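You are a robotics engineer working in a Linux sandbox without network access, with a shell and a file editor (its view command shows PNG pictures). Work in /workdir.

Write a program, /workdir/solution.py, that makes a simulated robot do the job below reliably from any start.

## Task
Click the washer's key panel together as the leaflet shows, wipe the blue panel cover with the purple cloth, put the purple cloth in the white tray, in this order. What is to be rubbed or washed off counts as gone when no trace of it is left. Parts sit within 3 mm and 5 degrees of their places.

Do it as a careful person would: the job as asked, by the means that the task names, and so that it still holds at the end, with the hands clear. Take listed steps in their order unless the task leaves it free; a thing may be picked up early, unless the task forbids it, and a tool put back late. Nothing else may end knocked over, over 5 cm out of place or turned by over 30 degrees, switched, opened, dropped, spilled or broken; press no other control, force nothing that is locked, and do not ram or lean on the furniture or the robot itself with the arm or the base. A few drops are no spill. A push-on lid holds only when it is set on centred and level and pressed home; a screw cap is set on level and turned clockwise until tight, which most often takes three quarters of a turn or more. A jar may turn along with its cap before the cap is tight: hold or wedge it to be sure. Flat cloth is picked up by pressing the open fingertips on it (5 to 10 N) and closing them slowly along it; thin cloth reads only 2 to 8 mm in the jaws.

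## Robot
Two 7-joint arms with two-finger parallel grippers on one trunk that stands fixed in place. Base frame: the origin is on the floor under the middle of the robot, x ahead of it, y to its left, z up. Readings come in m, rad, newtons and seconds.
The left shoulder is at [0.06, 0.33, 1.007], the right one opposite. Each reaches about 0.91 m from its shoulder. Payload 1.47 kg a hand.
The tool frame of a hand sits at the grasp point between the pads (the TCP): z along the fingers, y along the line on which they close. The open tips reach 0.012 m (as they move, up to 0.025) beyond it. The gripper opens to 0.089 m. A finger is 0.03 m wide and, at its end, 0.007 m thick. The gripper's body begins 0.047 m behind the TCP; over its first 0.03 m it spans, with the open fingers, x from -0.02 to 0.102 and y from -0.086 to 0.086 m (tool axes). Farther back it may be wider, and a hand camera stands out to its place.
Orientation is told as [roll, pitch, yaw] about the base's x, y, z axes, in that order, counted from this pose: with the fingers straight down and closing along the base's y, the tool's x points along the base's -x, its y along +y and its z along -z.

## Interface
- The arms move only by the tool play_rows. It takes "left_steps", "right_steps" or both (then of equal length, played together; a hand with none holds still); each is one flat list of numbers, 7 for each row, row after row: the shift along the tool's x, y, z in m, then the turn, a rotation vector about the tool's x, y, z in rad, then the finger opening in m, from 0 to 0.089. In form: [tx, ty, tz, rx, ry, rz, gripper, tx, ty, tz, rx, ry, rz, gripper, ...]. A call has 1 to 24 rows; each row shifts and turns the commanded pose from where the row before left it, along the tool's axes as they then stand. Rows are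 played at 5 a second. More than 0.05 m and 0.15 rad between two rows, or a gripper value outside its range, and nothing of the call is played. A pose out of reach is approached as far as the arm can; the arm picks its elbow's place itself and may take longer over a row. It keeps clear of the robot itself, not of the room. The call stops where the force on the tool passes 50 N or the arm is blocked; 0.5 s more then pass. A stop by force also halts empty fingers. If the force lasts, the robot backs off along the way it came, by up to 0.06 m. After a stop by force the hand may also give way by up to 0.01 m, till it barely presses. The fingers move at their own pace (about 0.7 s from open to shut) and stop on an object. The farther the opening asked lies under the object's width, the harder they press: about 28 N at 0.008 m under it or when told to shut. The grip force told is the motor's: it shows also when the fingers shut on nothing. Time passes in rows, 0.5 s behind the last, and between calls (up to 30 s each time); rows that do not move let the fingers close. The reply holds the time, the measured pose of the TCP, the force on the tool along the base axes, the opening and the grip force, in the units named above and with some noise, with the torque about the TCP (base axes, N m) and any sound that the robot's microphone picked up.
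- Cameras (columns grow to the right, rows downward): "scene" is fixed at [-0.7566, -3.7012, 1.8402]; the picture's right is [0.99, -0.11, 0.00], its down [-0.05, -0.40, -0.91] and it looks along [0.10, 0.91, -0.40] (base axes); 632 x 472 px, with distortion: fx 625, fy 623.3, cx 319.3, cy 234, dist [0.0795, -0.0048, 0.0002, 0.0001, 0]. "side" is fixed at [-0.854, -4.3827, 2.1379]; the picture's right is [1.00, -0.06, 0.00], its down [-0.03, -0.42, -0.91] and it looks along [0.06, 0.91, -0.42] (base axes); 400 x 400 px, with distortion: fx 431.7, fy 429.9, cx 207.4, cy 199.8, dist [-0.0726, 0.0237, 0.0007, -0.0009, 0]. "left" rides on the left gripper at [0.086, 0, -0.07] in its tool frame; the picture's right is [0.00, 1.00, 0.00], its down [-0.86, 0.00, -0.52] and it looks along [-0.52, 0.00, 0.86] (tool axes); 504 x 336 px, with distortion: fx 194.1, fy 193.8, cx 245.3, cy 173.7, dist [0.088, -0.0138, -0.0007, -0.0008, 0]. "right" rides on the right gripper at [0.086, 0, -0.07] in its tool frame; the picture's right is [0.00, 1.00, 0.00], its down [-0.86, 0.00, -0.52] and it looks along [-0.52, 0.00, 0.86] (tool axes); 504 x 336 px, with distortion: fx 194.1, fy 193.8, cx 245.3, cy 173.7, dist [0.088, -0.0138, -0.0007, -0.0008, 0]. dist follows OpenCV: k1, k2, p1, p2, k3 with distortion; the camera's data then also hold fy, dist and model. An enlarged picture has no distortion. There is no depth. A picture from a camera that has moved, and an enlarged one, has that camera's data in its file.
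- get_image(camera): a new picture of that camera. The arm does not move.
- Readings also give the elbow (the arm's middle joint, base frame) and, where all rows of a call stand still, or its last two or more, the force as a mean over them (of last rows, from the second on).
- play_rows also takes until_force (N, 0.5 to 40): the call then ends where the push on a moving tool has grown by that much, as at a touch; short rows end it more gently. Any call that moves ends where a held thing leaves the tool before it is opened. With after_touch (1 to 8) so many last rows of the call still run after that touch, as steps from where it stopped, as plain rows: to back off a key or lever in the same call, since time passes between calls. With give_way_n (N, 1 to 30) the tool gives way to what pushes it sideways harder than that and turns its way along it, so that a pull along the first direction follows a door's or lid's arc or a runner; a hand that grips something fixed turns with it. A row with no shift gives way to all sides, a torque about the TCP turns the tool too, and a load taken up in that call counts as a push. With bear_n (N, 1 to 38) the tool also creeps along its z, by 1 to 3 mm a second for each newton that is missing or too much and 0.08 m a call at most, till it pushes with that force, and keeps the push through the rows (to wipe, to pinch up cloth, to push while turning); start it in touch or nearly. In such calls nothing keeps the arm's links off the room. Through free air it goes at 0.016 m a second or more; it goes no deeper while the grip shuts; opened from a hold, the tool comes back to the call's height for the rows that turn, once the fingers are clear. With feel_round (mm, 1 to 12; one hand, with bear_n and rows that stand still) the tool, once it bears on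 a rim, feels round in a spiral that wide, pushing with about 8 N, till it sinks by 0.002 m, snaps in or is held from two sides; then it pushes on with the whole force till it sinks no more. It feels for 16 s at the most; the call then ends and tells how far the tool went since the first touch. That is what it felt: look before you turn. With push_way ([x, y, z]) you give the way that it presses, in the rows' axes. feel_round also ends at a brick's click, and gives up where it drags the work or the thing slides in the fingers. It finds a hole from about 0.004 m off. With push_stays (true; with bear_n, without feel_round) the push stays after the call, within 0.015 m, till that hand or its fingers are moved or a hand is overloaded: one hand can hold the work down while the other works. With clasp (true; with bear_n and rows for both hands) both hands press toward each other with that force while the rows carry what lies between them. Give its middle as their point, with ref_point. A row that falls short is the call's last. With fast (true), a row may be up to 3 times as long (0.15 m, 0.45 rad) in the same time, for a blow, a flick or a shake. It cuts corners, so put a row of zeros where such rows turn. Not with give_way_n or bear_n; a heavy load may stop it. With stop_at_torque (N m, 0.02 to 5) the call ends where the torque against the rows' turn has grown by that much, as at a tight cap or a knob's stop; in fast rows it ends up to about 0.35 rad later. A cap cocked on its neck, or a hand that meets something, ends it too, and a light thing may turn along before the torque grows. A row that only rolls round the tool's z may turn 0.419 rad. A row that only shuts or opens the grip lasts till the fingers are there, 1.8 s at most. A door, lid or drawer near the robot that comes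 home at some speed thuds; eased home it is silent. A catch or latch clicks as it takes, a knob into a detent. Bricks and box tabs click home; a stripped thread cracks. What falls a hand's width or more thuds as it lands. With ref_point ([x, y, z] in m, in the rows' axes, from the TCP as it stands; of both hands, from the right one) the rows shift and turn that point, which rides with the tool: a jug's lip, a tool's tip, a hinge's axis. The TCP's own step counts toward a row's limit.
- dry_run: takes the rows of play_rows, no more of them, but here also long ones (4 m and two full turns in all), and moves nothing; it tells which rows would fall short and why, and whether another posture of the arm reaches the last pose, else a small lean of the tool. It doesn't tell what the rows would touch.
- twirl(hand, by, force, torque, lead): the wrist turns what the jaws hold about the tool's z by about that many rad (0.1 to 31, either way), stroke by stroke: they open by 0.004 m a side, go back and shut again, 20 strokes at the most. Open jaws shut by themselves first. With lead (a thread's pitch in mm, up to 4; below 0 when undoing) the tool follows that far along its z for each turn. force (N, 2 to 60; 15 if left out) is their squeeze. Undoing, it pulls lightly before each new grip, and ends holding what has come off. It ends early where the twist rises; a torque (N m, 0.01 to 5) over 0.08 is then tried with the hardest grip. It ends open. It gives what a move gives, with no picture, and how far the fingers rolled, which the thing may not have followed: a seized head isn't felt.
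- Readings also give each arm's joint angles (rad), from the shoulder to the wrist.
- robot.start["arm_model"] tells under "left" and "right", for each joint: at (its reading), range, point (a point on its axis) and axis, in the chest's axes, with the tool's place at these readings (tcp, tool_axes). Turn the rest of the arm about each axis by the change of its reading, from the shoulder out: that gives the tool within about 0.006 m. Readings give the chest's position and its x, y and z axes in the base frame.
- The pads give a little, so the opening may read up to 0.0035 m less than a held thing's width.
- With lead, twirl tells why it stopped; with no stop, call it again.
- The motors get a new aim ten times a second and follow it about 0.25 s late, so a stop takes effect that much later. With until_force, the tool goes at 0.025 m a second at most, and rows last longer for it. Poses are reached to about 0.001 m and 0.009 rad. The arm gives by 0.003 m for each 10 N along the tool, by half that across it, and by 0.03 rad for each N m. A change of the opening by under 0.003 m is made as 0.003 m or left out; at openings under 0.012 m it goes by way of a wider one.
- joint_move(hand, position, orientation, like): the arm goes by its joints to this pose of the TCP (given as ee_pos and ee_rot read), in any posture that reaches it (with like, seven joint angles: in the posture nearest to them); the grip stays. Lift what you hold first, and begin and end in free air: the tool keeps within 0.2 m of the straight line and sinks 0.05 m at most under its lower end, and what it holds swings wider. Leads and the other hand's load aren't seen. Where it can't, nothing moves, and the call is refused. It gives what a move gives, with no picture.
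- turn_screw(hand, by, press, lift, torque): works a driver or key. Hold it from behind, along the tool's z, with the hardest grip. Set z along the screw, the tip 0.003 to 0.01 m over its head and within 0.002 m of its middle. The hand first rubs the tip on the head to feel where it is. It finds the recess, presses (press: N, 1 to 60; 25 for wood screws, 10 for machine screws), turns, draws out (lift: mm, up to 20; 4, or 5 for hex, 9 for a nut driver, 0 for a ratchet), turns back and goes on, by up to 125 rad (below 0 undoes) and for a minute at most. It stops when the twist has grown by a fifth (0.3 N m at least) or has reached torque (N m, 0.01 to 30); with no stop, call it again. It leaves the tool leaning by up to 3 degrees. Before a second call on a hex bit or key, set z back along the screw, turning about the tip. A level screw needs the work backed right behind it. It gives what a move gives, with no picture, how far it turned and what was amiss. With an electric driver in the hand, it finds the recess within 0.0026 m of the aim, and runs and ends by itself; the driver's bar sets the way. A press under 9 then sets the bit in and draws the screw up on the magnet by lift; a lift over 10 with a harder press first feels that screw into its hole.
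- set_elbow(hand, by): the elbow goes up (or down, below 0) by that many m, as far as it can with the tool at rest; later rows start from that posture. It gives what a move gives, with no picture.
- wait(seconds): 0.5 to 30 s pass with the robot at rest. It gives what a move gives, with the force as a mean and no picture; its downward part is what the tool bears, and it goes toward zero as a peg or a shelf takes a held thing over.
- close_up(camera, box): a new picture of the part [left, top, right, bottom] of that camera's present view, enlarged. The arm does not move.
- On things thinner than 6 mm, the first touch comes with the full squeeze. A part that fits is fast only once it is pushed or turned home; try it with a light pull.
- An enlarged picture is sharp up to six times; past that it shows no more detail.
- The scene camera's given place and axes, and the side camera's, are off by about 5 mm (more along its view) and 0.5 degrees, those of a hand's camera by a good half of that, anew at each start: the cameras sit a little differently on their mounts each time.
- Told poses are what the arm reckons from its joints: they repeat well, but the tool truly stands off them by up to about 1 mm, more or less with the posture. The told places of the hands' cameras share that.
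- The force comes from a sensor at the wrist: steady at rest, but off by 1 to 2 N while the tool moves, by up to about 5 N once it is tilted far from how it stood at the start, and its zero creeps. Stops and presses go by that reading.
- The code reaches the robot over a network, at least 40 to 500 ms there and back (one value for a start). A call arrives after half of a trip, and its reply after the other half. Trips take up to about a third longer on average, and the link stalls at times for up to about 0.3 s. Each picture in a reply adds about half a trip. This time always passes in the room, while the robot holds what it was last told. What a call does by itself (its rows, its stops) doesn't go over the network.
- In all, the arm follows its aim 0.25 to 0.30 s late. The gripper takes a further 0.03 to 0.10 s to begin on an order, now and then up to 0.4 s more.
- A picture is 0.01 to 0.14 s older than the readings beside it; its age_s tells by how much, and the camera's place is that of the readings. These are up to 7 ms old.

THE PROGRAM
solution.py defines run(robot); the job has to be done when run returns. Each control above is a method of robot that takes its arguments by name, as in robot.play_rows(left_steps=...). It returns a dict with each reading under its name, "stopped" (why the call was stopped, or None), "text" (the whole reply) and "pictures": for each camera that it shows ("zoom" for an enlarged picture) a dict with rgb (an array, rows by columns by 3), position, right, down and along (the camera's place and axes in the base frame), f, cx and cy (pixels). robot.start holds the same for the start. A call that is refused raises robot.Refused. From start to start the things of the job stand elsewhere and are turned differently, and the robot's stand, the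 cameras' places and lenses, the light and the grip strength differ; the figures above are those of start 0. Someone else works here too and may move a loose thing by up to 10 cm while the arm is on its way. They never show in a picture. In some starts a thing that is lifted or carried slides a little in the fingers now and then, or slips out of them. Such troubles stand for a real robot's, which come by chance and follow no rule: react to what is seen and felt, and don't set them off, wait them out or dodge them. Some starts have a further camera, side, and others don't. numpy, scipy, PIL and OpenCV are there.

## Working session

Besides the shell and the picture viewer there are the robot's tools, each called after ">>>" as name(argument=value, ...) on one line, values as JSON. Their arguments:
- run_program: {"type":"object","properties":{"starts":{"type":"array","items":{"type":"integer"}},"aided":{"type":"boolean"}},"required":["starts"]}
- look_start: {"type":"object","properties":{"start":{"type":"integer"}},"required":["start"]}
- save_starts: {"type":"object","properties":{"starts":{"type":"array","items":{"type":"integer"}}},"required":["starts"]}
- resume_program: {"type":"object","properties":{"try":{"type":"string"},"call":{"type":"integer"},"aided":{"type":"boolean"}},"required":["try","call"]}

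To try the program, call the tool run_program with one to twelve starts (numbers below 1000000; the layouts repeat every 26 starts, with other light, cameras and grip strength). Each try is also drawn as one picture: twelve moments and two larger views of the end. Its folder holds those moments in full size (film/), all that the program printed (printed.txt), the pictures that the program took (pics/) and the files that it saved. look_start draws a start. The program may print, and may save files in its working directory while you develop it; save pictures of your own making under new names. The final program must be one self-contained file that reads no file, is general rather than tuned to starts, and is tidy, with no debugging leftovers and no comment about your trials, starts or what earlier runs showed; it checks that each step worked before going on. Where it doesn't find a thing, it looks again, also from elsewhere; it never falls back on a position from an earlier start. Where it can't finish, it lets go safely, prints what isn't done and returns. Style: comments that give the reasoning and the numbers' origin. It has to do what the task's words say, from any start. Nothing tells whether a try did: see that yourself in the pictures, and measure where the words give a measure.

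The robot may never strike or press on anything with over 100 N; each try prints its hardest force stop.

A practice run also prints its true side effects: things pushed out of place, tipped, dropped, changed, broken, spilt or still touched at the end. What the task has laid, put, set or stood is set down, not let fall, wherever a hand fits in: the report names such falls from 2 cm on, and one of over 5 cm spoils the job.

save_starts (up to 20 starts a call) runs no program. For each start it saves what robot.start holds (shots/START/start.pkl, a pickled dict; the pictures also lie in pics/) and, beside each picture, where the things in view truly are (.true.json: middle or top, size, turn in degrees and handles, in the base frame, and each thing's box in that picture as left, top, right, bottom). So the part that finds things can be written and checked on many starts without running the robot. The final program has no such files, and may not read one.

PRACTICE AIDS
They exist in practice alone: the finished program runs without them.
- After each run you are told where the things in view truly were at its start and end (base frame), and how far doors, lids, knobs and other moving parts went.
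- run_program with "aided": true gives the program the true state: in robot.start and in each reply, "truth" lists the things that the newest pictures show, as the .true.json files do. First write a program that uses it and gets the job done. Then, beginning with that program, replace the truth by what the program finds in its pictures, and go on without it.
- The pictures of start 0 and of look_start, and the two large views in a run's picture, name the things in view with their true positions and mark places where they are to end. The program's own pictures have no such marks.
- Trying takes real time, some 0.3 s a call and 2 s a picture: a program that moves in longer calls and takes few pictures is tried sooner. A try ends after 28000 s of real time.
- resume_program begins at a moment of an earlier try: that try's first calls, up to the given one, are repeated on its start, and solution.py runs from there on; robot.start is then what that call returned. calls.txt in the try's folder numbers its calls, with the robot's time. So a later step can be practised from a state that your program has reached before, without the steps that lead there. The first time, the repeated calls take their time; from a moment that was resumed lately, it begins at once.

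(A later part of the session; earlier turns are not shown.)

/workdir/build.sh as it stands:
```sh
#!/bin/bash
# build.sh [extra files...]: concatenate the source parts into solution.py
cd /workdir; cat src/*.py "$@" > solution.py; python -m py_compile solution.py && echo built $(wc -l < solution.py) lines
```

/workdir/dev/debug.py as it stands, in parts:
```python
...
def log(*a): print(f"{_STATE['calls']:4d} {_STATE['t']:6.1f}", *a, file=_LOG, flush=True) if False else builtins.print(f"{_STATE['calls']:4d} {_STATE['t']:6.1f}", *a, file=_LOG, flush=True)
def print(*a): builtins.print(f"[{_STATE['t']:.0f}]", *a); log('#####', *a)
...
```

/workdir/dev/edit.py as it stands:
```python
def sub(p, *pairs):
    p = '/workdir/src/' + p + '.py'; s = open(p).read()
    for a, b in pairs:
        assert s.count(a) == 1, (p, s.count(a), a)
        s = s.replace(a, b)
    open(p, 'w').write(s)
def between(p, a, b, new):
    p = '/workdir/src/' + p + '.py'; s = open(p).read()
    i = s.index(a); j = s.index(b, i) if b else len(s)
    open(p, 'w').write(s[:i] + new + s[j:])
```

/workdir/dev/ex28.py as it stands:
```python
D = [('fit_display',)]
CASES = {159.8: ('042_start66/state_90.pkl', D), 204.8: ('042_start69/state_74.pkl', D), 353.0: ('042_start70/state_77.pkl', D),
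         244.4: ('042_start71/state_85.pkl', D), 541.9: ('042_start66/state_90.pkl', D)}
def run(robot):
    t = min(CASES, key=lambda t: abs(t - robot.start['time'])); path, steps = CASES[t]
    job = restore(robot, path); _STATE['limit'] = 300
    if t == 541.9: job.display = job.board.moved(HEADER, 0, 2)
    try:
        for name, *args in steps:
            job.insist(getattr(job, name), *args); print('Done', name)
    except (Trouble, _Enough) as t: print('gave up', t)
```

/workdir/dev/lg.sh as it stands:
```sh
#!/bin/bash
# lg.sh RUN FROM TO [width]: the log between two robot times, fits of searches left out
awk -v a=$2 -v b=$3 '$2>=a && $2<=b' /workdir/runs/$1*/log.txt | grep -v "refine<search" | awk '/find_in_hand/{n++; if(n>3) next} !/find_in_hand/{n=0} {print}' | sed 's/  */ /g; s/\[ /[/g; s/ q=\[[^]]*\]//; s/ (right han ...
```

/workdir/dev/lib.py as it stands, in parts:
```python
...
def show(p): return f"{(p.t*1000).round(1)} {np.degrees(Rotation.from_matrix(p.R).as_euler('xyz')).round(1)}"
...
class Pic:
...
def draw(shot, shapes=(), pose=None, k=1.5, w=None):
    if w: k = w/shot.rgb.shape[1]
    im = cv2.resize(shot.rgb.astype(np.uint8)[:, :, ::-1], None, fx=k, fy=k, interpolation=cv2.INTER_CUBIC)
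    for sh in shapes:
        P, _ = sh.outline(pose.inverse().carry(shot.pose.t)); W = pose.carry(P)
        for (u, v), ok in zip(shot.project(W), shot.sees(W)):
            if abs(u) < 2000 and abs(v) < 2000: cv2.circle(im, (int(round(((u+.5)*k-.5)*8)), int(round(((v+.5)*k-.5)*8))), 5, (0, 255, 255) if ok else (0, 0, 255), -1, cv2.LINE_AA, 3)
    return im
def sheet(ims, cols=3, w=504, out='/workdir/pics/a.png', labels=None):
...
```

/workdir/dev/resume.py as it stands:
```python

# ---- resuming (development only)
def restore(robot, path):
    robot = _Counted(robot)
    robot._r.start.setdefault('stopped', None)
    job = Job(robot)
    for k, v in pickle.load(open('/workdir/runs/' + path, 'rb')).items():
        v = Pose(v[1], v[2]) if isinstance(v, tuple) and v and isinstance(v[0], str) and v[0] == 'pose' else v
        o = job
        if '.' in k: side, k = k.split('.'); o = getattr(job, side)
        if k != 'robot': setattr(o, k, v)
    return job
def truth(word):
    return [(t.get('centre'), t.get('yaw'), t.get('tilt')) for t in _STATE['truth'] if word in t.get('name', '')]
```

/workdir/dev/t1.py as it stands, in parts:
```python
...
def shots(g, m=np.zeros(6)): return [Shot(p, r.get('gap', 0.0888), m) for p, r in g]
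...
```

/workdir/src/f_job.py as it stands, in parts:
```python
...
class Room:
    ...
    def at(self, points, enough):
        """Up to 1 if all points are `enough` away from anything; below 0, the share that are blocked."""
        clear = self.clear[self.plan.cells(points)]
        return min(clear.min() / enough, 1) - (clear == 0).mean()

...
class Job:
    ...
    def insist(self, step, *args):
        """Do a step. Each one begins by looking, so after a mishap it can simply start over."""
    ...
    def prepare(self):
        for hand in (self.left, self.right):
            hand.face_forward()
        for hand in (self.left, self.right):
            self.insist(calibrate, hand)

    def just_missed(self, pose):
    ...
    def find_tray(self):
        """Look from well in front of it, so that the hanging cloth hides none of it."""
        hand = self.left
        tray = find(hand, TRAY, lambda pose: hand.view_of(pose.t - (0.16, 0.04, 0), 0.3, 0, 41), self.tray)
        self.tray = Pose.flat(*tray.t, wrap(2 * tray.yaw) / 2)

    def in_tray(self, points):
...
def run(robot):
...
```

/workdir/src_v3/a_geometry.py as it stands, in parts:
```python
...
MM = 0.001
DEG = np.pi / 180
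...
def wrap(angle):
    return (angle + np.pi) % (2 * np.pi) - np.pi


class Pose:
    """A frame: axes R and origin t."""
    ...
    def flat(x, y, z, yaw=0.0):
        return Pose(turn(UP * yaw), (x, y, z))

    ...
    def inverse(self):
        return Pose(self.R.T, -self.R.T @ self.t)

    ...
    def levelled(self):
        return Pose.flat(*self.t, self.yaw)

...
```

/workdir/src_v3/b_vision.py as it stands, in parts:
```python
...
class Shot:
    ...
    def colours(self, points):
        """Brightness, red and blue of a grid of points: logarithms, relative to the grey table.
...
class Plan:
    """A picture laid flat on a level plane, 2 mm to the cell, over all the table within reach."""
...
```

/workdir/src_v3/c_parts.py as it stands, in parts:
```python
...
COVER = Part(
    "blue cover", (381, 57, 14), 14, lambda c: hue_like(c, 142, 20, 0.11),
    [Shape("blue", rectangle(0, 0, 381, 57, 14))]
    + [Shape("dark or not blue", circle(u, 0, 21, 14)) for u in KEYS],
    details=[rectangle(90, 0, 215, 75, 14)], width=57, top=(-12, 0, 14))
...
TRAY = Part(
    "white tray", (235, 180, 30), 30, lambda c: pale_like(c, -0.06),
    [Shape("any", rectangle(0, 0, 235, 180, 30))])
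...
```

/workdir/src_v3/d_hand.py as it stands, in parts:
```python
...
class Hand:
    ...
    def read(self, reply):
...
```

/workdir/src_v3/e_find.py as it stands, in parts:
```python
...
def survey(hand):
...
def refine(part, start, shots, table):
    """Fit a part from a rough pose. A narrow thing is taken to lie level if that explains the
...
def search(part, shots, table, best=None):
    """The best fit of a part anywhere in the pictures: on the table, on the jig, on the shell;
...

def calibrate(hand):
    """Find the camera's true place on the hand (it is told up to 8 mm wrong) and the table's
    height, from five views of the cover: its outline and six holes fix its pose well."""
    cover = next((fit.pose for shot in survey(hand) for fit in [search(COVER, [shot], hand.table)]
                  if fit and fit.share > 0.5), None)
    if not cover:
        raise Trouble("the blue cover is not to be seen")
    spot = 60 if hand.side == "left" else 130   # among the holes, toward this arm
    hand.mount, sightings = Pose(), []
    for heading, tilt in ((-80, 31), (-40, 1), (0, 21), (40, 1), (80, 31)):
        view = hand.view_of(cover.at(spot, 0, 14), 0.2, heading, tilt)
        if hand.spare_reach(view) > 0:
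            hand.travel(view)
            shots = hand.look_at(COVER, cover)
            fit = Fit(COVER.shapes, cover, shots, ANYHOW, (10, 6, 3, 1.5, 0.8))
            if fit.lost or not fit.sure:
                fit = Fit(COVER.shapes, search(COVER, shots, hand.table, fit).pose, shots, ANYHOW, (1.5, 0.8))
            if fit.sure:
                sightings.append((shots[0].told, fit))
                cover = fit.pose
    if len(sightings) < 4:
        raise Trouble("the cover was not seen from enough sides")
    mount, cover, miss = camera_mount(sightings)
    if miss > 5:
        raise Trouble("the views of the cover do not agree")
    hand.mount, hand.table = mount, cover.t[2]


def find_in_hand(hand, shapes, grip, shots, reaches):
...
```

```bash
cd /workdir && cat src/b_vision.py
```

```text
# ---------------------------------------------------------------------------------- pictures

class Shot:
    """One picture of a hand camera, with the camera's corrected pose."""

    def __init__(self, picture, gap, mount, tint):
        self.rgb = picture["rgb"].astype(np.float32)
        self.focal = np.array([picture["f"], picture.get("fy", picture["f"])])
        self.centre = np.array([picture["cx"], picture["cy"]])
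        self.lens = np.array(picture.get("dist", np.zeros(5)), float)
        axes = np.column_stack([picture["right"], picture["down"], picture["along"]])
        self.told = Pose(turn(turn_of(axes)), picture["position"])
        self.pose = self.told @ mount
        self.tint = tint
        self.channels = {"any": self.rgb}
        # The fingers and the gripper's body hide part of the view: keep their outlines.
        tip = tip_reach(gap)
        profile = ((-1, 1), (9, 1), (-1, -60), (22, -30), (40, -45), (45, -60))
        bodies = [[(x, side * (gap / 2 + y * MM), tip + z * MM) for x in (-0.016, 0.016) for y, z in profile]
                  for side in (1, -1)]
        bodies.append([(x, y, z) for x in (-0.02, 0.025) for y in (-0.1, 0.1) for z in (-0.044, -0.06)])
        self.hidden = []
        for body in bodies:
            q = (CAMERA @ mount).inverse().carry(np.array(body))
            self.hidden.append(ConvexHull(q[:, :2] / q[:, 2:]).equations)

    def rays(self, points):
        q = (points - self.pose.t) @ self.pose.R
        return q[..., :2] / np.maximum(q[..., 2:], 1e-3), q[..., 2]

    def project(self, points):
        x, y = np.moveaxis(self.rays(points)[0], -1, 0)
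        k1, k2, p1, p2, _ = self.lens
        r2 = np.minimum(x * x + y * y, 3.5)   # beyond the picture's corner the lens formula folds back
        k = 1 + k1 * r2 + k2 * r2 * r2
        bent = np.stack([x * k + 2 * p1 * x * y + p2 * (r2 + 2 * x * x),
                         y * k + p1 * (r2 + 2 * y * y) + 2 * p2 * x * y], -1)
        return bent * self.focal + self.centre

    def sees(self, points, margin=0.0):
        rays, depth = self.rays(points)
        pixels = self.project(points)
        seen = (depth > 0.02) & ((pixels > 4) & (pixels < np.array(self.rgb.shape[1::-1]) - 5)).all(-1)
        for outline in self.hidden:
            seen &= (rays @ outline[:, :2].T + outline[:, 2]).max(-1) > margin / np.maximum(depth, 0.02)
        return seen

    def channel(self, name):
        if name not in self.channels:
            self.channels[name] = self.rgb @ np.array(CONTRASTS[name], np.float32)
        return self.channels[name]

    def colours(self, points):
        """Brightness, red and blue of a grid of points: logarithms, relative to the grey table.

        Ratios to the table take out the colour cast and the exposure of each camera.
        """
        pixels = self.project(points).astype(np.float32)
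        soft = cv2.GaussianBlur(self.rgb, (0, 0), 0.6)
        r, g, b = np.moveaxis(np.log(cv2.remap(soft, pixels[..., 0], pixels[..., 1], cv2.INTER_LINEAR) + 8), -1, 0)
        return np.stack([(r + g + b) / 3, r - g, b - g], -1) - self.tint


# Mixes of red, green and blue in which a shape is brighter than what lies round it.
CONTRASTS = {"light": (1 / 3, 1 / 3, 1 / 3), "dark": (-1 / 3, -1 / 3, -1 / 3),
             "green": (-0.5, 1, -0.5), "not green": (0.5, -1, 0.5),
             "blue": (-1, 0, 1), "not blue": (1, 0, -1), "dark or not blue": (0.7, 0, -1)}


# -------------------------------------------------------------------- measuring by the edges

def rectangle(u, v, length, width, w):
    return np.array([(u + a * length / 2, v + b * width / 2, w)
                     for a, b in ((-1, -1), (1, -1), (1, 1), (-1, 1))]) * MM


def circle(u, v, diameter, w):
    a = np.arange(32) * np.pi / 16
    return np.column_stack([u + diameter / 2 * np.cos(a), v + diameter / 2 * np.sin(a), w + 0 * a]) * MM


def grid(us, vs, w):
    """Places (u, v, w), in rows and columns."""
    return np.stack(np.meshgrid(us, vs, [w]), -1)[:, :, 0]


class Shape:
    """One outline on a part: a flat loop, or the silhouette of the body spanned by several."""

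    def __init__(self, contrast, *loops):
        self.contrast, self.solid, self.corners = contrast, len(loops) > 1, np.vstack(loops)
        self.length = np.ptp(self.corners[:, 0])

    def outline(self, eye):
        """Evenly spaced points of the outline as seen from a point, with its direction there."""
        corners = self.corners
        if self.solid:
            axis = unit(np.clip(eye, corners.min(0), corners.max(0)) - eye + 1e-9)
            across = unit(np.cross(axis, [0.31, 0.83, 0.46]))
            rays = corners - eye
            seen = np.column_stack([rays @ across, rays @ np.cross(across, axis)])
            corners = corners[ConvexHull(seen / np.maximum(rays @ axis, 1e-6)[:, None]).vertices]
        sides = np.roll(corners, -1, 0) - corners
        ends = np.r_[0, np.cumsum(norm(sides, axis=1))]
        count = max(16, int(ends[-1] / (2 * MM if self.length > 0.05 else MM)))
        along = (np.arange(count) + 0.5) * ends[-1] / count
        i = np.searchsorted(ends, along) - 1
        return corners[i] + unit(sides[i]) * (along - ends[i])[:, None], unit(sides[i])


def find_edges(shapes, pose, shot, reach, others=()):
    """For each visible outline point, the best edge of the picture within reach across it.
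    What an enlarged picture from the same place shows is left to that: blur shifts fine edges."""
    sharper = [other for other in others if other.focal[0] > shot.focal[0] and other.pose.near(shot.pose, 5 * MM)]
    found = []
    eye = pose.inverse().carry(shot.pose.t)
    for number, shape in enumerate(shapes):
        points, directions = shape.outline(eye)
        seen = shot.sees(pose.carry(points), 0.7 * reach)
        for other in sharper:
            seen &= ~other.sees(pose.carry(points))
        if seen.sum() < 2:
            continue
        points, directions = points[seen], directions[seen]
        pixels = shot.project(pose.carry(points))
        along = unit(shot.project(pose.carry(points + 1e-4 * directions)) - pixels)
        across = np.column_stack([-along[:, 1], along[:, 0]])
        scale = shot.focal[0] / shot.rays(pose.carry(points))[1]
        span = np.maximum(reach * scale, 2.0)[:, None]
        half = int(min(np.ceil(2 * span.max()), 40))
        offsets = np.linspace(-1, 1, 2 * half + 1) * span
        image = shot.channel(shape.contrast)

        def sample(offset):
            places = [(pixels[:, None] + across[:, None] * offset[..., None] + side * along[:, None])
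                      .astype(np.float32) for side in (-1.5, 0, 1.5)]
            return np.mean([cv2.remap(image, q[..., 0], q[..., 1], cv2.INTER_CUBIC,
                                      borderMode=cv2.BORDER_REPLICATE) for q in places], 0)

        width = np.maximum(0.75, span / half)
        step = sample(offsets - width) - sample(offsets + width)
        if step.ndim == 3:
            step = np.sqrt((step ** 2).mean(-1))
        peak = (step[:, 1:-1] >= step[:, :-2]) & (step[:, 1:-1] >= step[:, 2:])
        merit = step[:, 1:-1] * np.exp(-0.5 * (offsets[:, 1:-1] / span) ** 2)
        row, best = np.arange(len(points)), np.argmax(np.where(peak, merit, -1e3), 1) + 1
        before, top, after = step[row, best - 1], step[row, best], step[row, best + 1]
        between = np.clip(0.5 * (before - after) / np.minimum(before - 2 * top + after, -1e-6), -1, 1)
        offset = offsets[row, best] + between * span[:, 0] / half
        strength = np.where(peak[row, best - 1] & (top > 3), top, 0)   # 3 grey levels: the grain
        # The two ends of a long outline count as features of their own.
        end = np.sign(points[:, 0]) * (abs(directions[:, 1]) > 0.7) * (shape.length > 0.15)
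        found.append((points, pixels + across * offset[:, None], across, scale, strength, 3 * number + end))
    return [np.concatenate(column) for column in zip(*found)]


class Fit:
    """The pose at which a part's outlines lie best on the edges of some pictures.

    slack: how far the pose may be off in u, v, w (mm) and about these axes through the pivot
    (degrees). reaches: how far (mm) edges are looked for, round after round.
    share: the part of the visible outline that ends up on an edge. A right pose has 0.7 to 1, a
    wrong one under 0.4, unless it is merely shifted along a row of like features; then an end
    and a feature of the row find no edges, and count as `lost` (one alone may just be hidden).
    closeness: like share, but to 0.15 mm; it ranks poses whose outlines differ only a little.
    """

    def __init__(self, shapes, start, shots, slack, reaches=(5, 3, 1.5, 0.8), pivot=(0, 0, 0)):
        self.pose, self.share, self.closeness, self.count, self.lost = start, 0.0, 0.0, 0, 0
        prior = np.diag((np.array(slack) * np.repeat([MM, DEG], 3)) ** -2)
        x = np.zeros(6)

        def pose_of(change):
            return start.turned(change[3:], pivot).shifted(start.R @ change[:3])

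        def misses(change):
            pose = pose_of(change)
            return np.concatenate([((shot.project(pose.carry(e[0])) - e[1]) * e[2]).sum(1) / e[3]
                                   for shot, e in edges])

        for reach in reaches:
            edges = [(shot, find_edges(shapes, pose_of(x), shot, reach * MM, shots)) for shot in shots]
            edges = [(shot, e) for shot, e in edges if e]
            if not edges:
                return
            scale, strength, feature = (np.concatenate([e[i] for _, e in edges]) for i in (3, 4, 5))
            noise = np.hypot(0.25 / scale, 0.05 * MM)   # a quarter pixel, and the model's own error
            for i, narrow in enumerate((0.6, 0.4, 0.3, 0.2, 0.2)):
                miss = misses(x)
                if i % 3 == 0:
                    slope = np.column_stack([(misses(x + 1e-5 * d) - miss) / 1e-5 for d in np.eye(6)])
                stray = miss / np.maximum(narrow * reach * MM, 1.5 * noise)
                weight = np.minimum(strength / 12, 1) / (2 * noise * (1 + stray ** 2)) ** 2
                self.information = slope.T @ (slope * weight[:, None])
                x = x - np.linalg.solve(self.information + prior, slope.T @ (weight * miss) + prior @ x)
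        miss = np.where(strength > 0, np.abs(misses(x)), 1)
        met = miss < np.maximum(0.4 * MM, 0.6 / scale)
        self.closeness = np.exp(-0.5 * (miss / (0.15 * MM)) ** 2).mean()
        self.pose, self.share, self.count = pose_of(x), met.mean(), int(met.sum())
        features = (met[feature == k] for k in set(feature))
        self.lost = sum(len(points) >= 14 and points.mean() < 0.3 for points in features)

    @property
    def sure(self):
        return self.share > 0.55 and self.lost < 2 and self.count >= 40


def camera_mount(sightings):
    """Where a camera really sits on its hand, from one thing at rest seen from several sides.

    sightings: (camera pose as told, Fit made with that pose). Returns the correction, the
    thing's pose, and the largest miss in units of what the fit and the arm (0.3 mm, 0.1
    degrees between postures) leave open.
    """
    weights = []
    for camera, seen in sightings:
        lever = np.eye(6)
        lever[:3, 3:] = np.cross(seen.pose.t - (camera @ CAMERA.inverse()).t, np.eye(3))
        axes = np.kron(np.eye(2), seen.pose.R)
        spread = 9 * axes @ np.linalg.inv(seen.information + np.eye(6)) @ axes.T
        spread += lever @ np.diag(np.repeat([0.3 * MM, 0.1 * DEG], 3) ** 2) @ lever.T
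        weights.append(np.linalg.cholesky(np.linalg.inv(spread)).T)

    def unpack(x):
        first = sightings[0][1].pose
        return Pose(turn(x[3:6]), x[:3]), Pose(turn(x[9:]) @ first.R, first.t + x[6:9])

    def misses(x):
        mount, thing = unpack(x)
        out = []
        for (camera, seen), weight in zip(sightings, weights):
            looks = camera @ (camera @ mount).inverse() @ thing
            out.append(weight @ np.r_[looks.t - seen.pose.t, turn_of(looks.R @ seen.pose.R.T)])
        return np.r_[np.concatenate(out), x[:3] / (5 * MM), x[3:6] / (0.6 * DEG)]   # the mount's stated error

    best = least_squares(misses, np.zeros(12), x_scale=1e-3)
    return (*unpack(best.x), np.abs(best.fun).max())


# ------------------------------------------------------------------------- finding by colour

def ramp(value, zero, one):
    return np.clip((value - zero) / (one - zero), 0, 1)


def disc(size):
    return cv2.getStructuringElement(cv2.MORPH_ELLIPSE, (size, size))


def hue_like(colours, hue, spread, least):
    """1 where a colour has this hue (degrees in the red-blue plane) and at least this strength."""
    red, blue = colours[..., 1], colours[..., 2]
    off = wrap(np.arctan2(blue, red) - hue * DEG) / (spread * DEG)
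    return np.exp(-off ** 4) * ramp(np.hypot(red, blue), 0.8 * least, 1.2 * least)


def pale_like(colours, blueness):
    """1 where a colour is light and only just bluer (below 0: warmer) than the table."""
    light, red, blue = np.moveaxis(colours, -1, 0)
    share = (blue - red) / blueness
    return ramp(share, 0.25, 0.6) * ramp(share, 2, 1.5) * ramp(light, -0.3, -0.1) * ramp(abs(red + blue), 0.12, 0.08)


class Plan:
    """A picture laid flat on a level plane, 2 mm to the cell, over all the table within reach."""

    CELL = 2 * MM

    def __init__(self, shot, height):
        x, y = np.meshgrid(np.arange(0.49, 1.06, self.CELL), np.arange(-0.56, 0.56, self.CELL), indexing="ij")
        self.shot, self.points = shot, np.stack([x, y, height + 0 * x], -1)
        self.seen = shot.sees(self.points, 2 * MM)
        self.colours = shot.colours(self.points)

    def cells(self, points):
        index = np.round((points[..., :2] - self.points[0, 0, :2]) / self.CELL).astype(int)
        return tuple(np.moveaxis(np.clip(index, 0, np.array(self.seen.shape) - 1), -1, 0))

    def matches(self, part, count):
        """Likely places of a part, best first: its colour inside its outline, and none just outside.

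        Unseen cells count neither way, so a part that is half hidden is still placed rightly.
        """
        vote = ((part.colour(self.colours) - 0.35) * self.seen).astype(np.float32)
        half = np.array(part.size[:2]) / 2
        reach = int((norm(half) + 10) * MM / self.CELL)
        x, y = np.mgrid[-reach:reach + 1, -reach:reach + 1] * self.CELL / MM
        yaws = [0.0] if part.round else np.arange(0, np.pi, 8 / half[0])   # the ends move 8 mm a step
        best, best_yaw = np.full(vote.shape, -1.0), np.zeros(vote.shape)
        for yaw in yaws:
            beyond = part.beyond(x * np.cos(yaw) + y * np.sin(yaw), y * np.cos(yaw) - x * np.sin(yaw))
            inside, outside = beyond < 0, (beyond > 2) & (beyond < 9)
            pattern = (inside / inside.sum() - 0.6 * outside / outside.sum()).astype(np.float32)
            score = cv2.filter2D(vote, -1, pattern, borderType=cv2.BORDER_CONSTANT)
            best_yaw[score > best] = yaw
            best = np.maximum(best, score)
        places = []
        while len(places) < count and best.max() > 0.2:
            cell = np.unravel_index(np.argmax(best), best.shape)
            places.append((best[cell], Pose.flat(*self.points[cell], best_yaw[cell])))
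            best[norm(self.points - self.points[cell], axis=-1) < max(2 * half[1], half[0]) * MM] = -1
        return places

    def room(self, part=None, pose=None):
        """For each cell, the distance to the nearest one that is not seen to be bare table.
        The part that is to be taken does not count, nor 8 mm round it for its sides and shadow."""
        soft = cv2.GaussianBlur(self.colours, (0, 0), 1)
        bare = self.seen & (norm(soft[..., 1:], axis=-1) < 0.05) & (soft[..., 0] > -0.5) & (soft[..., 0] < 0.35)
        if part:
            u, v, _ = np.moveaxis(pose.levelled().place_of(self.points), -1, 0)
            bare |= part.beyond(u, v) < 8
        bare = cv2.medianBlur(bare.astype(np.uint8), 3)
        return cv2.distanceTransform(bare, cv2.DIST_L2, 5) * self.CELL
```

```bash
cd /workdir && ls dev | tr '\n' ' '; cat dev/pics.py; ls runs/049_start80/pics | tail -12; ls runs/049_start80/film; dev/lg.sh 049_start87 20 62 200 | grep -E "calibrate|MOUNT" | tail -12
```

```text
base.py capset.py comp.py debug.py dims.py e1.py e2.py e40.py e41.py e42.py e43.py e44.py e45.py e46.py e47.py e48.py e49.py edit.py ev.sh ex1.py ex10.py ex11.py ex12.py ex13.py ex2.py ex20.py ex21.py ex22.py ex23.py ex24.py ex25.py ex26.py ex27.py ex28.py ex29.py ex3.py ex4.py ex5.py ex6.py ex7.py ex8.py ex9.py findset.py hand.py hand_old.py kin.py lg.sh lib.py mounts006.pkl names.py ortho.py pics.py plan1.py resume.py sheet.py stress.py t1.py t10.py t11.py t12.py t13.py t14.py t2.py t20.py t21.py t22.py t23.py t24.py t25.py t26.py t27.py t28.py t29.py t3.py t30.py t31.py t32.py t33.py t4.py t5.py t6.py t7.py t8.py t9.py t_cap2.py t_cap3.py t_caps.py vis.py "pics.py RUN N[.k] ... [cols=3] [w=504]: contact sheet of the program's pictures"
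exec(open('/workdir/dev/lib.py').read())
opt = dict(a.split('=') for a in sys.argv[1:] if '=' in a); args = [a for a in sys.argv[1:] if '=' not in a]; ims = []; labels = []
for a in args:
    if 'start' in a: run = a; continue
    n, _, k = a.partition('.'); p = Pic(run, int(n))
    for i, s in enumerate(p.shots):
        if k == '' or int(k) == i: ims.append(draw(s, k=1)); labels.append(f'{run[-6:]} {n}.{i} {p.who}')
sheet(ims, int(opt.get('cols', 3)), int(opt.get('w', 504)), labels=labels)
493_left.json
493_left.png
496_left.json
496_left.png
498_left.json
498_left.png
508_left.json
508_left.png
510_left.json
510_left.png
517_left.json
517_left.png
00_0s.png
01_41s.png
02_75s.png
03_139s.png
04_193s.png
05_246s.png
06_308s.png
07_404s.png
08_500s.png
09_685s.png
10_850s.png
11_1030s.png
 12 23.6 L travel<calibrate n=11 p=[556.5 36. 857.1] a=[0.1 21.1 -0.2] d=[-0.2 0.1 -0. ] gap=88.9 F=[0.2 0.6 -0.1] e=0.24
 14 23.6 PIC 4 left calibrate<insist [(332, 504)]
 14 23.6 fit cover calibrate<insist [576.9 95.7 742.5] [-0.1 -0.2 -90.2] moved [0.2 -0. 0.2] [-0.2 -0. -0. ] share 0.98 lost 0 n 760
 15 27.0 L travel<calibrate n=11 p=[588.9 45.3 858.3] a=[39.9 1.1 -0.1] d=[0.2 -0.5 0.1] gap=88.9 F=[0. 0.3 -0.3] e=0.23
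 17 27.0 PIC 5 left calibrate<insist [(332, 504)]
 17 27.0 fit cover calibrate<insist [578.5 96.7 742.7] [-0. 0.1 -90.1] moved [-1. 1.6 0.2] [0.1 0.3 0. ] share 1.00 lost 0 n 676
 18 30.6 L travel<calibrate n=12 p=[571.8 0. 852.2] a=[79.8 30.8 -0.1] d=[-0.1 0. -0. ] gap=88.9 F=[0.3 0.4 0. ] e=0.13
 20 30.6 PIC 6 left calibrate<insist [(332, 504)]
 20 30.6 fit cover calibrate<insist [578. 96.1 742.5] [-0. 0. -90.1] moved [0.5 -0.5 -0.2] [-0. -0.1 0. ] share 0.98 lost 0 n 704
 20 30.6 MOUNT [-0.9 -1.4 2.5] [-0.2 -0.1 0.3] cover [577.4 97. 739.8] [-0.2 -0.1 -90.4] miss 0.52 5
 24 39.0 PIC 7 right survey<calibrate []
 25 61.4 R travel<calibrate n=14 p=[559.2 229.6 855.4] a=[-0.1 21.3 -0.1] d=[0. 0. 0.] gap=88.9 F=[0.3 0.1 0.3] e=-0.13 right hand out of reach, approached as far as the arm can: row 11 (row 11: the a
```

```bash
cd /workdir && awk '$1==24' runs/049_start87/log.txt | sed 's/  */ /g' | awk '{print}' | sort -t' ' -k1,1 | grep -E "share 0.[5-9]" | cut -c1-170 | tail -8; for s in 76 77 78 79 80 81 82 83 84 85 86; do grep -c "survey<calibrate" runs/049_start$s/log.txt; done | tr '\n' ' '; cat dev/lib.py; cat > dev/ends.py <<'EOF'
"ends.py RUNPREFIX: for each start the last look at the caps, at the window and at the tray"
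exec(open('/workdir/dev/lib.py').read())
import glob, re
ims, labels = [], []
for d in sorted(glob.glob(f'/workdir/runs/{sys.argv[1]}_start*'), key=lambda d: int(d.split('start')[1])):
    lines = [l for l in open(d + '/log.txt') if ' PIC ' in l]; run = os.path.basename(d)
    for word, k in (('caps_in_holes', 1), ('smudges', 1), ('find_cloth', 0)):
        n = [int(l.split('PIC')[1].split()[0]) for l in lines if word in l][-1]
        ims.append(draw(Pic(run, n).shots[k], k=1)); labels.append(f'{run[-7:]} {n}')
sheet(ims, 6, 330, labels=labels)
EOF
python dev/ends.py 049
```

```text
 24 39.0 fit cover refine<search [576.1 46.2 738.1] [-0. 0. 89.3] moved [-0.8 -0.2 -1.9] [-0. 0. -0.1] share 0.69 lost 2 n 287
 24 39.0 fit cover refine<search [576.2 67. 737. ] [ 0. -0.1 -90.6] moved [ 2.8 -0.3 -3. ] [ 0. -0.1 0.1] share 0.74 lost 4 n 397
 24 39.0 fit cover refine<search [576.2 77. 736.7] [ 0.3 1.9 89.6] moved [-1. 1.8 -3.3] [0.3 1.9 0.5] share 0.75 lost 2 n 240
 24 39.0 fit cover refine<search [576.5 76. 738.3] [-0. -0. 89.3] moved [-1.5 -0.3 -1.7] [-0. -0. -0.3] share 0.69 lost 2 n 221
 24 39.0 fit cover refine<search [577. 72.2 741. ] [-0.1 -0. 89.2] moved [ 10.3 1.4 -10.3] [-0.1 -0. -0.1] share 0.66 lost 2 n 212
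 24 39.0 fit cover refine<search [577.1 113.5 738.7] [-0. -0. 89.3] moved [ 0.6 0.1 -1.3] [-0. -0. 0.] share 0.85 lost 1 n 171
 24 39.0 fit cover refine<search [577.3 113. 739.3] [-0.7 -0.3 89.3] moved [ 3.9 1.3 -0.7] [-0.7 -0.3 0.2] share 0.85 lost 1 n 170
 24 39.0 fit cover refine<search [580.7 61.9 751.5] [-9.6 -0.3 89.3] moved [-16. -1.8 10.5] [12.4 -0.4 0.2] share 0.64 lost 2 n 207
2 3 2 2 2 2 2 2 2 2 2 import pickle, glob, time, sys, os
for f in sorted(glob.glob('/workdir/src/*.py')): exec(open(f).read())
np.set_printoptions(suppress=True, linewidth=220, precision=2)
def show(p): return f"{(p.t*1000).round(1)} {np.degrees(Rotation.from_matrix(p.R).as_euler('xyz')).round(1)}"
def R_(run): return glob.glob(f'/workdir/runs/{run}*')[0]
class Pic:
    def __init__(s, run, n):
        d = pickle.load(open(f'{R_(run)}/shots/{n:03d}.pkl', 'rb')); s.__dict__.update(d)
        s.shots = [Shot(p, d['gap'], Pose(*d['mount']), d['tint']) for p in d['pics']]
        s.tool, s.held = Pose(*d['tool']), Pose(*d['held']); s.expected = s.tool @ s.held
def features(shapes, pose, shots):
    out = {}
    for sh in shots:
        e = find_edges(shapes, pose, sh, 0.8*MM)
        if not e: continue
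        miss = ((sh.project(pose.carry(e[0])) - e[1]) * e[2]).sum(1) / e[3]
        met = (e[4] > 0) & (abs(miss) < np.maximum(0.4*MM, 0.6/e[3]))
        for k in set(e[5]): out.setdefault(int(k), []).extend(zip(met[e[5] == k], miss[e[5] == k]*1000))
    return {k: (len(v), round(float(np.mean([a for a, b in v])), 2), round(float(np.median([b for a, b in v])), 2)) for k, v in sorted(out.items())}
def draw(shot, shapes=(), pose=None, k=1.5, w=None):
    if w: k = w/shot.rgb.shape[1]
    im = cv2.resize(shot.rgb.astype(np.uint8)[:, :, ::-1], None, fx=k, fy=k, interpolation=cv2.INTER_CUBIC)
    for sh in shapes:
        P, _ = sh.outline(pose.inverse().carry(shot.pose.t)); W = pose.carry(P)
        for (u, v), ok in zip(shot.project(W), shot.sees(W)):
            if abs(u) < 2000 and abs(v) < 2000: cv2.circle(im, (int(round(((u+.5)*k-.5)*8)), int(round(((v+.5)*k-.5)*8))), 5, (0, 255, 255) if ok else (0, 0, 255), -1, cv2.LINE_AA, 3)
    return im
def sheet(ims, cols=3, w=504, out='/workdir/pics/a.png', labels=None):
    h = int(w*2/3); cs = []
    for i, im in enumerate(ims):
        k = min(w/im.shape[1], h/im.shape[0]); im = cv2.resize(im, None, fx=k, fy=k, interpolation=cv2.INTER_AREA if k < 1 else cv2.INTER_CUBIC)[:h, :w]
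        c = np.zeros((h, w, 3), np.uint8); c[:im.shape[0], :im.shape[1]] = im
        if labels: cv2.putText(c, str(labels[i]), (4, 16), 0, 0.5, (0, 255, 255), 1)
        cs.append(c)
    while len(cs) % cols: cs.append(np.zeros_like(cs[0]))
    cv2.imwrite(out, np.vstack([np.hstack(cs[i:i+cols]) for i in range(0, len(cs), cols)]))
```

View /workdir/pics/a.png

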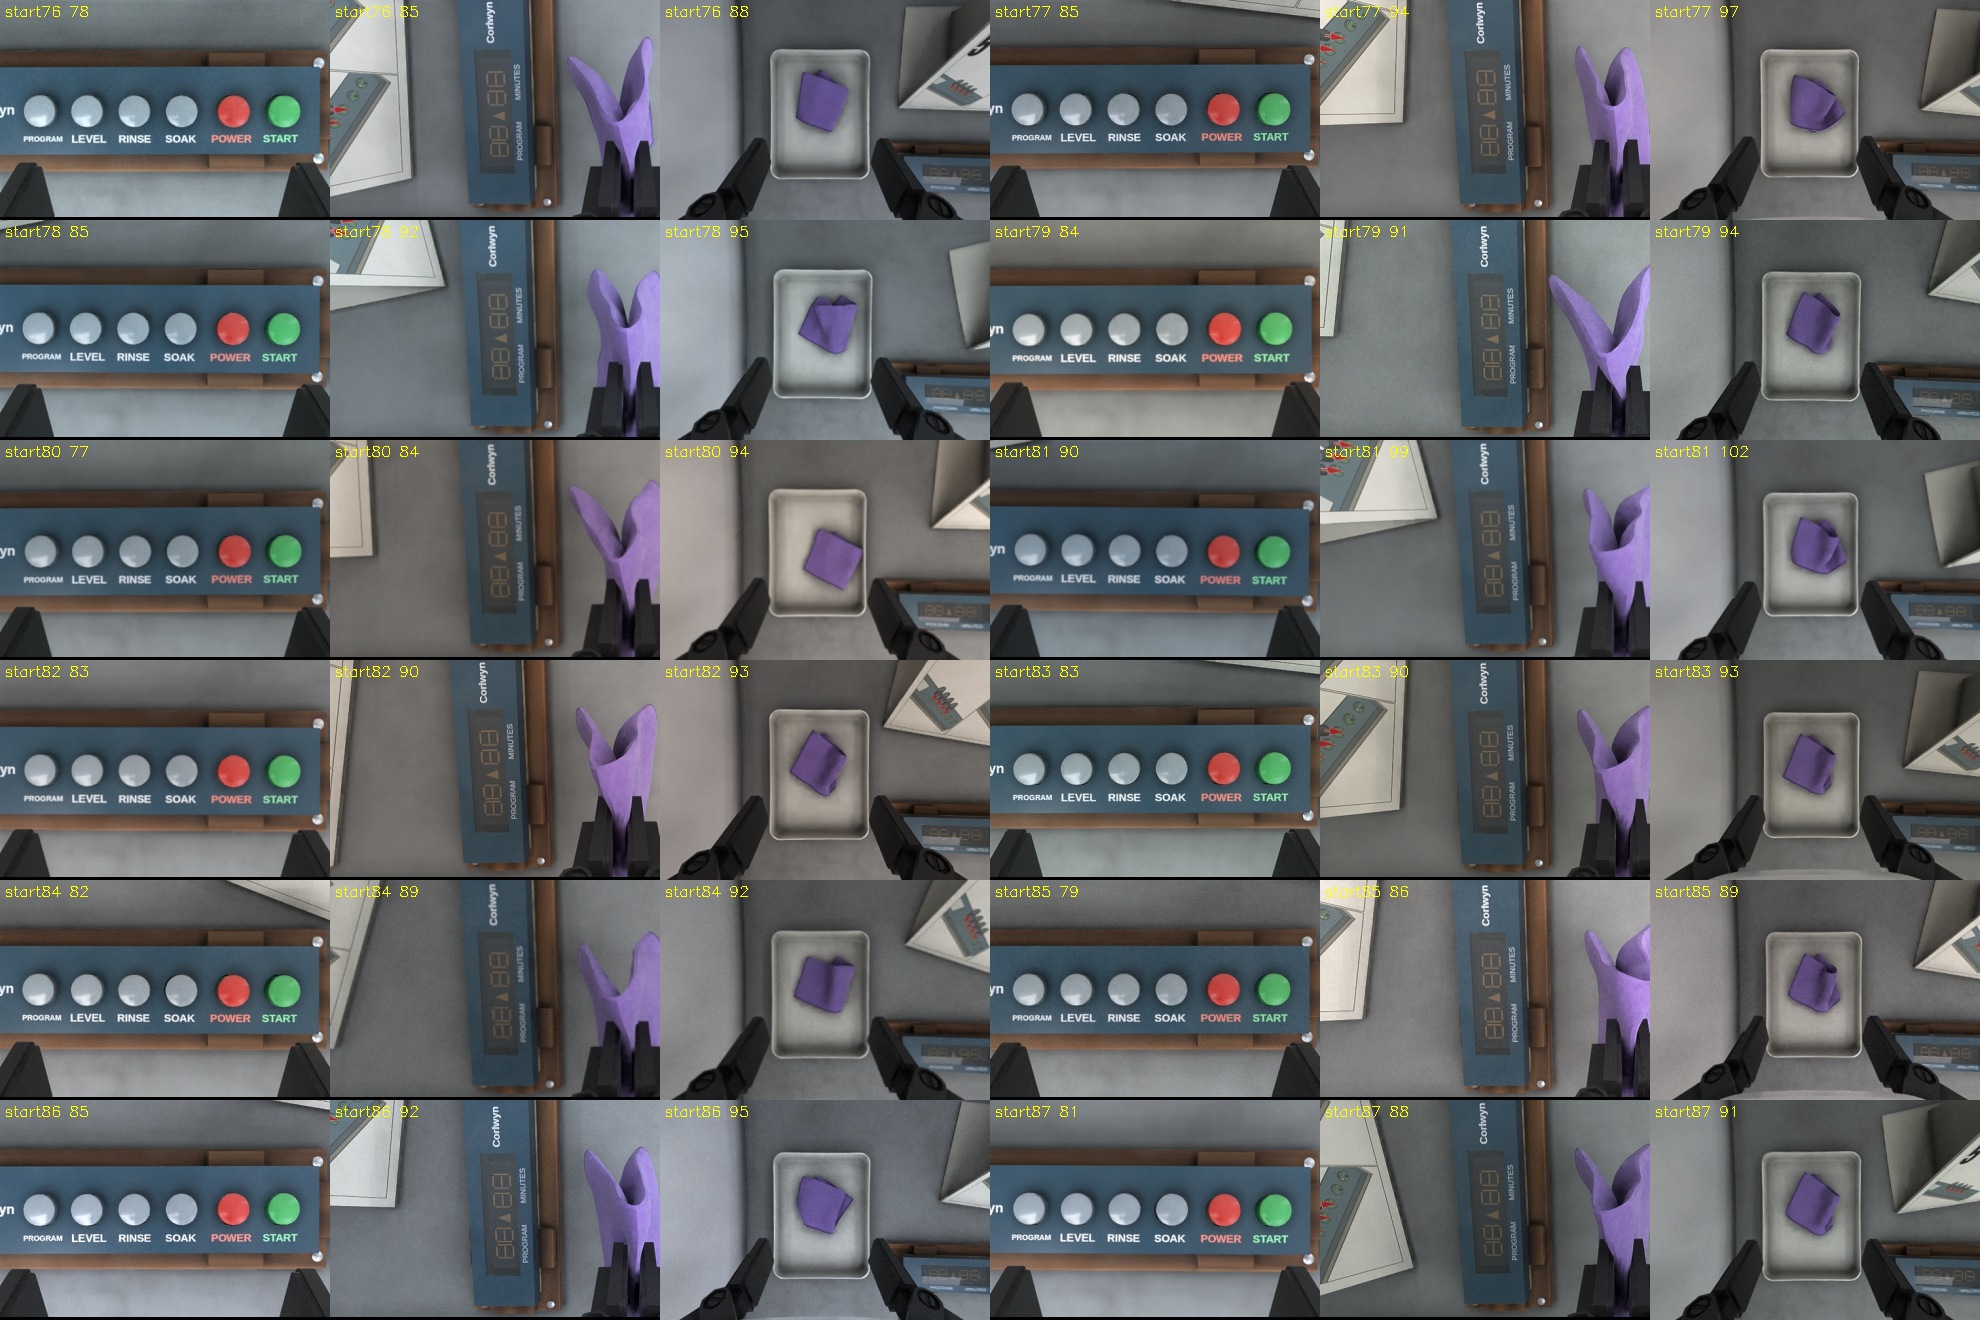

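```bash
cd /workdir && cat > dev/e50.py <<'EOF'
from edit import *
sub('e_find', ('''def calibrate(hand):
    """Find the camera's true place on the hand (it is told up to 8 mm wrong) and the table's
    height, from five views of the cover: its outline and six holes fix its pose well."""
    cover = next((fit.pose for shot in survey(hand) for fit in [search(COVER, [shot], hand.table)]
                  if fit and fit.share > 0.5), None)
''', '''def calibrate(hand, guess):
    """Find the camera's true place on the hand (it is told up to 8 mm wrong) and the table's
    height, from five views of the cover: its outline and six holes fix its pose well.
    Returns that pose; guess is where the other hand has seen it, if it has."""
    fits = (search(COVER, [shot], hand.table, guess and refine(COVER, guess, [shot], hand.table))
            for shot in survey(hand))
    cover = next((fit.pose for fit in fits if fit and fit.share > 0.5), None)
'''), ('''    hand.mount, hand.table = mount, cover.t[2]
''', '''    hand.mount, hand.table = mount, cover.t[2]
    return cover.levelled()
'''))
sub('f_job', ('''            self.insist(calibrate, hand)
''', '''            self.cover = self.insist(calibrate, hand, self.cover)
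'''), ('''        self.tray = Pose.flat(*tray.t, wrap(2 * tray.yaw) / 2)
''', '''        self.tray = Pose.flat(*tray.at(w=TRAY.face)[:2], hand.table, wrap(2 * tray.yaw) / 2)
'''))
EOF
cd dev && python e50.py && cd .. && cat > dev/t34.py <<'EOF'
exec(open('/workdir/dev/lib.py').read())
import re
from multiprocessing import Pool
def one(d):
    L = open(d + '/log.txt').read().split('\n'); run = os.path.basename(d)
    try:
        m = [l for l in L if 'MOUNT' in l][0]; v = [float(x) for x in re.findall(r'-?\d+\.\d*', m.split('cover')[1])[:6]]
        n = [int(l.split('PIC')[1].split()[0]) for l in L if 'right survey<calibrate' in l][0]
    except IndexError: return ''
    guess = Pose.flat(v[0]*MM, v[1]*MM, v[2]*MM, v[5]*DEG); p = Pic(run, n); shot = p.shots[0]
    plan = Plan(shot, 0.74); shot.tint = np.median(plan.colours[plan.seen], 0)
    t = time.process_time(); fit = search(COVER, [shot], 0.74, refine(COVER, guess, [shot], 0.74))
    return f"{run} {show(guess.inverse() @ fit.pose)} share {fit.share:.2f} lost {fit.lost} {time.process_time()-t:.0f}s"
for r in Pool(6).map(one, sorted(glob.glob('/workdir/runs/049_*') + glob.glob('/workdir/runs/042_*') + glob.glob('/workdir/runs/034_*'))): print(r)
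EOF
OMP_NUM_THREADS=1 python dev/t34.py; nproc
```

```text
034_start46 [ 0.1 -0.5 13.2] [ 0.  0. -0.] share 0.84 lost 0 2s
034_start50 [-1.7  3.7  6. ] [ 0.   0.  -0.1] share 0.96 lost 0 1s
034_start52 [-3.   4.8 -3.1] [ 0.   0.  -0.3] share 0.99 lost 0 2s
034_start53 [ 3.4 -2.5  4. ] [0.  0.  0.5] share 0.67 lost 0 4s
034_start54 [-0.7  1.6  1.3] [ 0.   0.  -0.4] share 0.87 lost 0 2s
034_start55 [ 0.2 -4.7  1.7] [0.  0.  0.2] share 0.89 lost 0 2s
042_start66 [-1.4  1.5 -5.3] [-7.8  0.3  0.2] share 0.77 lost 0 2s
042_start67 [2.2 1.1 1.5] [0.  0.  0.1] share 0.85 lost 0 1s
042_start68 [-7.2  1.9 -2.8] [-0.9  1.2 -0.1] share 0.91 lost 0 1s
042_start69 [ 5.9  4.8 10.3] [ 8.3 -1.5 -0.4] share 0.66 lost 1 21s
042_start70 [-1.6  0.2  3.5] [0.  0.  0.2] share 0.86 lost 0 1s
042_start71 [ 0.4  0.6 -0.1] [0.  0.  0.2] share 0.99 lost 0 2s
042_start72 [0.2 0.  2.5] [ 0.   0.  -0.4] share 0.74 lost 0 1s
042_start73 [3.1 3.6 8.2] [ 0.   0.  -0.1] share 0.96 lost 0 1s
042_start74 [0.7 1.5 5.4] [ 0.   0.  -0.4] share 0.87 lost 0 1s
042_start75 [1.2 0.5 0.6] [0.  0.  0.1] share 0.90 lost 0 1s
049_start76 [-2.7  3.8 -7.2] [0.  0.  0.1] share 0.86 lost 0 1s
049_start77 [-5.5  4.1  2.9] [0.  0.  0.1] share 0.98 lost 0 1s
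049_start78 [4.4 3.6 0.5] [ 0.  0. -0.] share 0.88 lost 0 1s
049_start79 [3.3 4.5 4.6] [0.  0.  0.3] share 0.72 lost 0 1s
049_start80 [ 0.2 -4.5 -0.9] [-24.6  -0.    0.1] share 0.73 lost 0 6s
049_start81 [-0.9  0.7  0.1] [ 0.   0.  -0.5] share 0.69 lost 0 1s
049_start82 [-0.1 -3.   0.9] [ 0.   0.  -0.1] share 0.72 lost 0 1s
049_start83 [ 1.7 -2.4 -1.4] [0.  0.  0.1] share 1.00 lost 0 1s
049_start84 [ 0.7  1.3 -1.2] [ 0.   0.  -0.3] share 0.94 lost 0 1s
049_start85 [1.3 4.4 5.5] [0. 0. 0.] share 0.97 lost 0 1s
049_start86 [-2.1 -0.4  3. ] [0.  0.  0.2] share 0.99 lost 0 1s
049_start87 [ 0.7 -0.7 -2.3] [ 0.   0.  -0.3] share 0.99 lost 0 1s
2
```

```bash
cd /workdir && ./build.sh dev/debug.py dev/resume.py dev/ex28.py; cat dev/stress.py dev/plan1.py
```

```text
built 1931 lines

# ---- staged drops (development only): open the fingers at a random row of a carrying move
import random as _random
_PLAN = {}
_send1 = Hand.send
def _send(self, rows, **k):
    key = self.part and (self.part.name.split()[-1] + ('R' if self.part is DISPLAY and self.side == 'right' else ''))
    if key and not k and not (key == 'cloth' and max(self.aim.t[2], (self.aim @ Pose(t=np.sum(rows, 0)[:3])).t[2]) < self.table + 0.088 and self.aim.t[1] < 0.28):
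        _STATE.setdefault('rows', {}).setdefault(key, 0)
        moving = [i for i, r in enumerate(rows) if norm(r[:3]) > 1e-4]
        for i in moving:
            _STATE['rows'][key] += 1
            if _STATE['rows'][key] in _PLAN.get(key, ()):
                _send1(self, rows[:i + 1])
                _send1(self, [[0, 0, 0, 0, 0, 0, min(self.gap + (0.03 if key == 'cloth' else 0.007), 0.089)]] * 4)
                print('STAGED DROP', key, _STATE['rows'][key], show(self.pose))
                _send1(self, [[0, 0, 0, 0, 0, 0, 0]] * 4)
                self.stopped = 'the held thing left the tool'
                return
    _send1(self, rows, **k)
Hand.send = _send
_insist1 = Job.insist
def _insist2(self, step, *a):
    r = _insist1(self, step, *a)
    log('ROWS', _STATE.get('rows')); return r
Job.insist = _insist2
def run(robot):
    rng = _random.Random(str(robot.start['left_ee_pos']))
    _PLAN.update(PLAN(rng)); print('plan', _PLAN); _STATE['limit'] = LIMIT
    try: _run0(_Counted(robot))
    except _Enough: print('CUT OFF by the development wrapper')
LIMIT = 1000
def PLAN(rng):
    some = lambda p, a, b: [rng.randint(a, b)] if rng.random() < p else []
    return dict(board=some(0.4, 3, 12), displayR=some(0.9, 3, 24), display=some(0.5, 3, 13), cover=some(0.5, 3, 15),
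                cap=some(0.5, 3, 130) + [rng.randint(135, 200)], cloth=[rng.randint(2, 90)])
```

>>> resume_program(try="runs/042_start66", call=113, aided=true)

```text
start 66: the program ran to its end; ended at 263 s after 69 calls; force stops 0; side effects: none; picture: runs/050_start66/film.png
truly, at the start (base frame, m): green circuit board middle [0.658, 0.096, 0.747], turned -90.0 degrees; black display block middle [0.733, -0.302, 0.746], turned -97.0 degrees; blue panel cover middle [0.576, 0.07, 0.747], turned -85.0 degrees; silver key cap middle [0.605, -0.159, 0.75], turned 157.0 degrees; silver key cap middle [0.67, -0.217, 0.75], turned -154.0 degrees; silver key cap middle [0.661, -0.39, 0.75], turned 177.0 degrees; silver key cap middle [0.638, -0.27, 0.75], turned 169.0 degrees; red key cap middle [0.561, -0.188, 0.75], turned 175.0 degrees; green key cap middle [0.644, -0.338, 0.75], turned -163.0 degrees; purple cloth middle [0.62, 0.382, 0.743], its own corners [[0.53, 0.426, 0.742], [0.531, 0.425, 0.745], [0.71, 0.421, 0.745], [0.709, 0.424, 0.742]], 56% lying open; panel tray top [0.86, 0.385, 0.744], turned -90.0 degrees; teal t-shirt middle [0.771, -0.689, 0.742], its own corners (two of the hem, then the upper outer ends) [[0.565, -0.887, 0.742], [0.518, -0.557, 0.742], [0.85, -0.424, 0.743], [0.92, -0.923, 0.743]], the middle of its top edge [0.972, -0.661, 0.742], 100% lying open
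truly, at the end (base frame, m): green circuit board middle [0.761, 0.049, 0.767], turned -90.0 degrees; black display block middle [0.761, 0.154, 0.769], turned -90.0 degrees; blue panel cover middle [0.576, 0.07, 0.747], turned -85.0 degrees; silver key cap middle [0.605, -0.159, 0.75], turned 157.0 degrees; silver key cap middle [0.661, -0.39, 0.75], turned 177.0 degrees; silver key cap middle [0.638, -0.27, 0.75], turned 169.0 degrees; red key cap middle [0.561, -0.188, 0.75], turned 175.0 degrees; green key cap middle [0.644, -0.338, 0.75], turned -163.0 degrees; purple cloth middle [0.62, 0.382, 0.743], its own corners [[0.53, 0.426, 0.742], [0.531, 0.425, 0.745], [0.71, 0.421, 0.745], [0.709, 0.424, 0.742]], 56% lying open; beige panel shell middle [0.761, 0.05, 0.764], turned -90.0 degrees; white tray middle [0.86, 0.385, 0.755], turned -90.0 degrees; leaflet middle [1.005, 0.01, 0.873], turned -77.0 degrees
[262] Done fit_display
```

>>> resume_program(try="runs/042_start71", call=133, aided=true)

```text
start 71: the program ran to its end; ended at 923 s after 284 calls; force stops 0; side effects: none; picture: runs/051_start71/film.png
truly, at the start (base frame, m): green circuit board middle [0.668, 0.035, 0.747], turned -93.0 degrees; black display block middle [0.749, -0.247, 0.746], turned -123.0 degrees; blue panel cover middle [0.57, 0.09, 0.747], turned -87.0 degrees; silver key cap middle [0.554, -0.269, 0.75], turned 168.0 degrees; silver key cap middle [0.663, -0.187, 0.75], turned 142.0 degrees; silver key cap middle [0.643, -0.228, 0.75], turned 177.0 degrees; red key cap middle [0.61, -0.266, 0.75], turned 163.0 degrees; green key cap middle [0.646, -0.332, 0.75], turned 171.0 degrees; purple cloth middle [0.62, 0.382, 0.743], its own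 corners [[0.53, 0.426, 0.742], [0.531, 0.425, 0.745], [0.71, 0.421, 0.745], [0.709, 0.424, 0.742]], 56% lying open; panel tray top [0.86, 0.385, 0.744], turned -90.0 degrees
truly, at the end (base frame, m): green circuit board middle [0.761, 0.05, 0.767], turned -90.0 degrees; black display block middle [0.761, 0.155, 0.769], turned -90.0 degrees; blue panel cover middle [0.57, 0.09, 0.747], turned -87.0 degrees; silver key cap middle [0.554, -0.269, 0.75], turned 168.0 degrees; silver key cap middle [0.643, -0.228, 0.75], turned 177.0 degrees; red key cap middle [0.61, -0.266, 0.75], turned 163.0 degrees; green key cap middle [0.646, -0.332, 0.75], turned 171.0 degrees; purple cloth middle [0.62, 0.382, 0.743], its own corners [[0.53, 0.426, 0.742], [0.531, 0.425, 0.745], [0.71, 0.421, 0.745], [0.709, 0.424, 0.742]], 56% lying open; beige panel shell middle [0.761, 0.05, 0.764], turned -90.0 degrees; white tray middle [0.86, 0.385, 0.755], turned -90.0 degrees; leaflet middle [1.013, 0.036, 0.873], turned -72.0 degrees
[308]   the black display is not to be found within the right hand's reach
[368]   the black display is not to be found within the left hand's reach
[547]   the upturned display is not to be found within the right hand's reach
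[717]   the upturned display is not to be found within the left hand's reach
[922] Done fit_display
```

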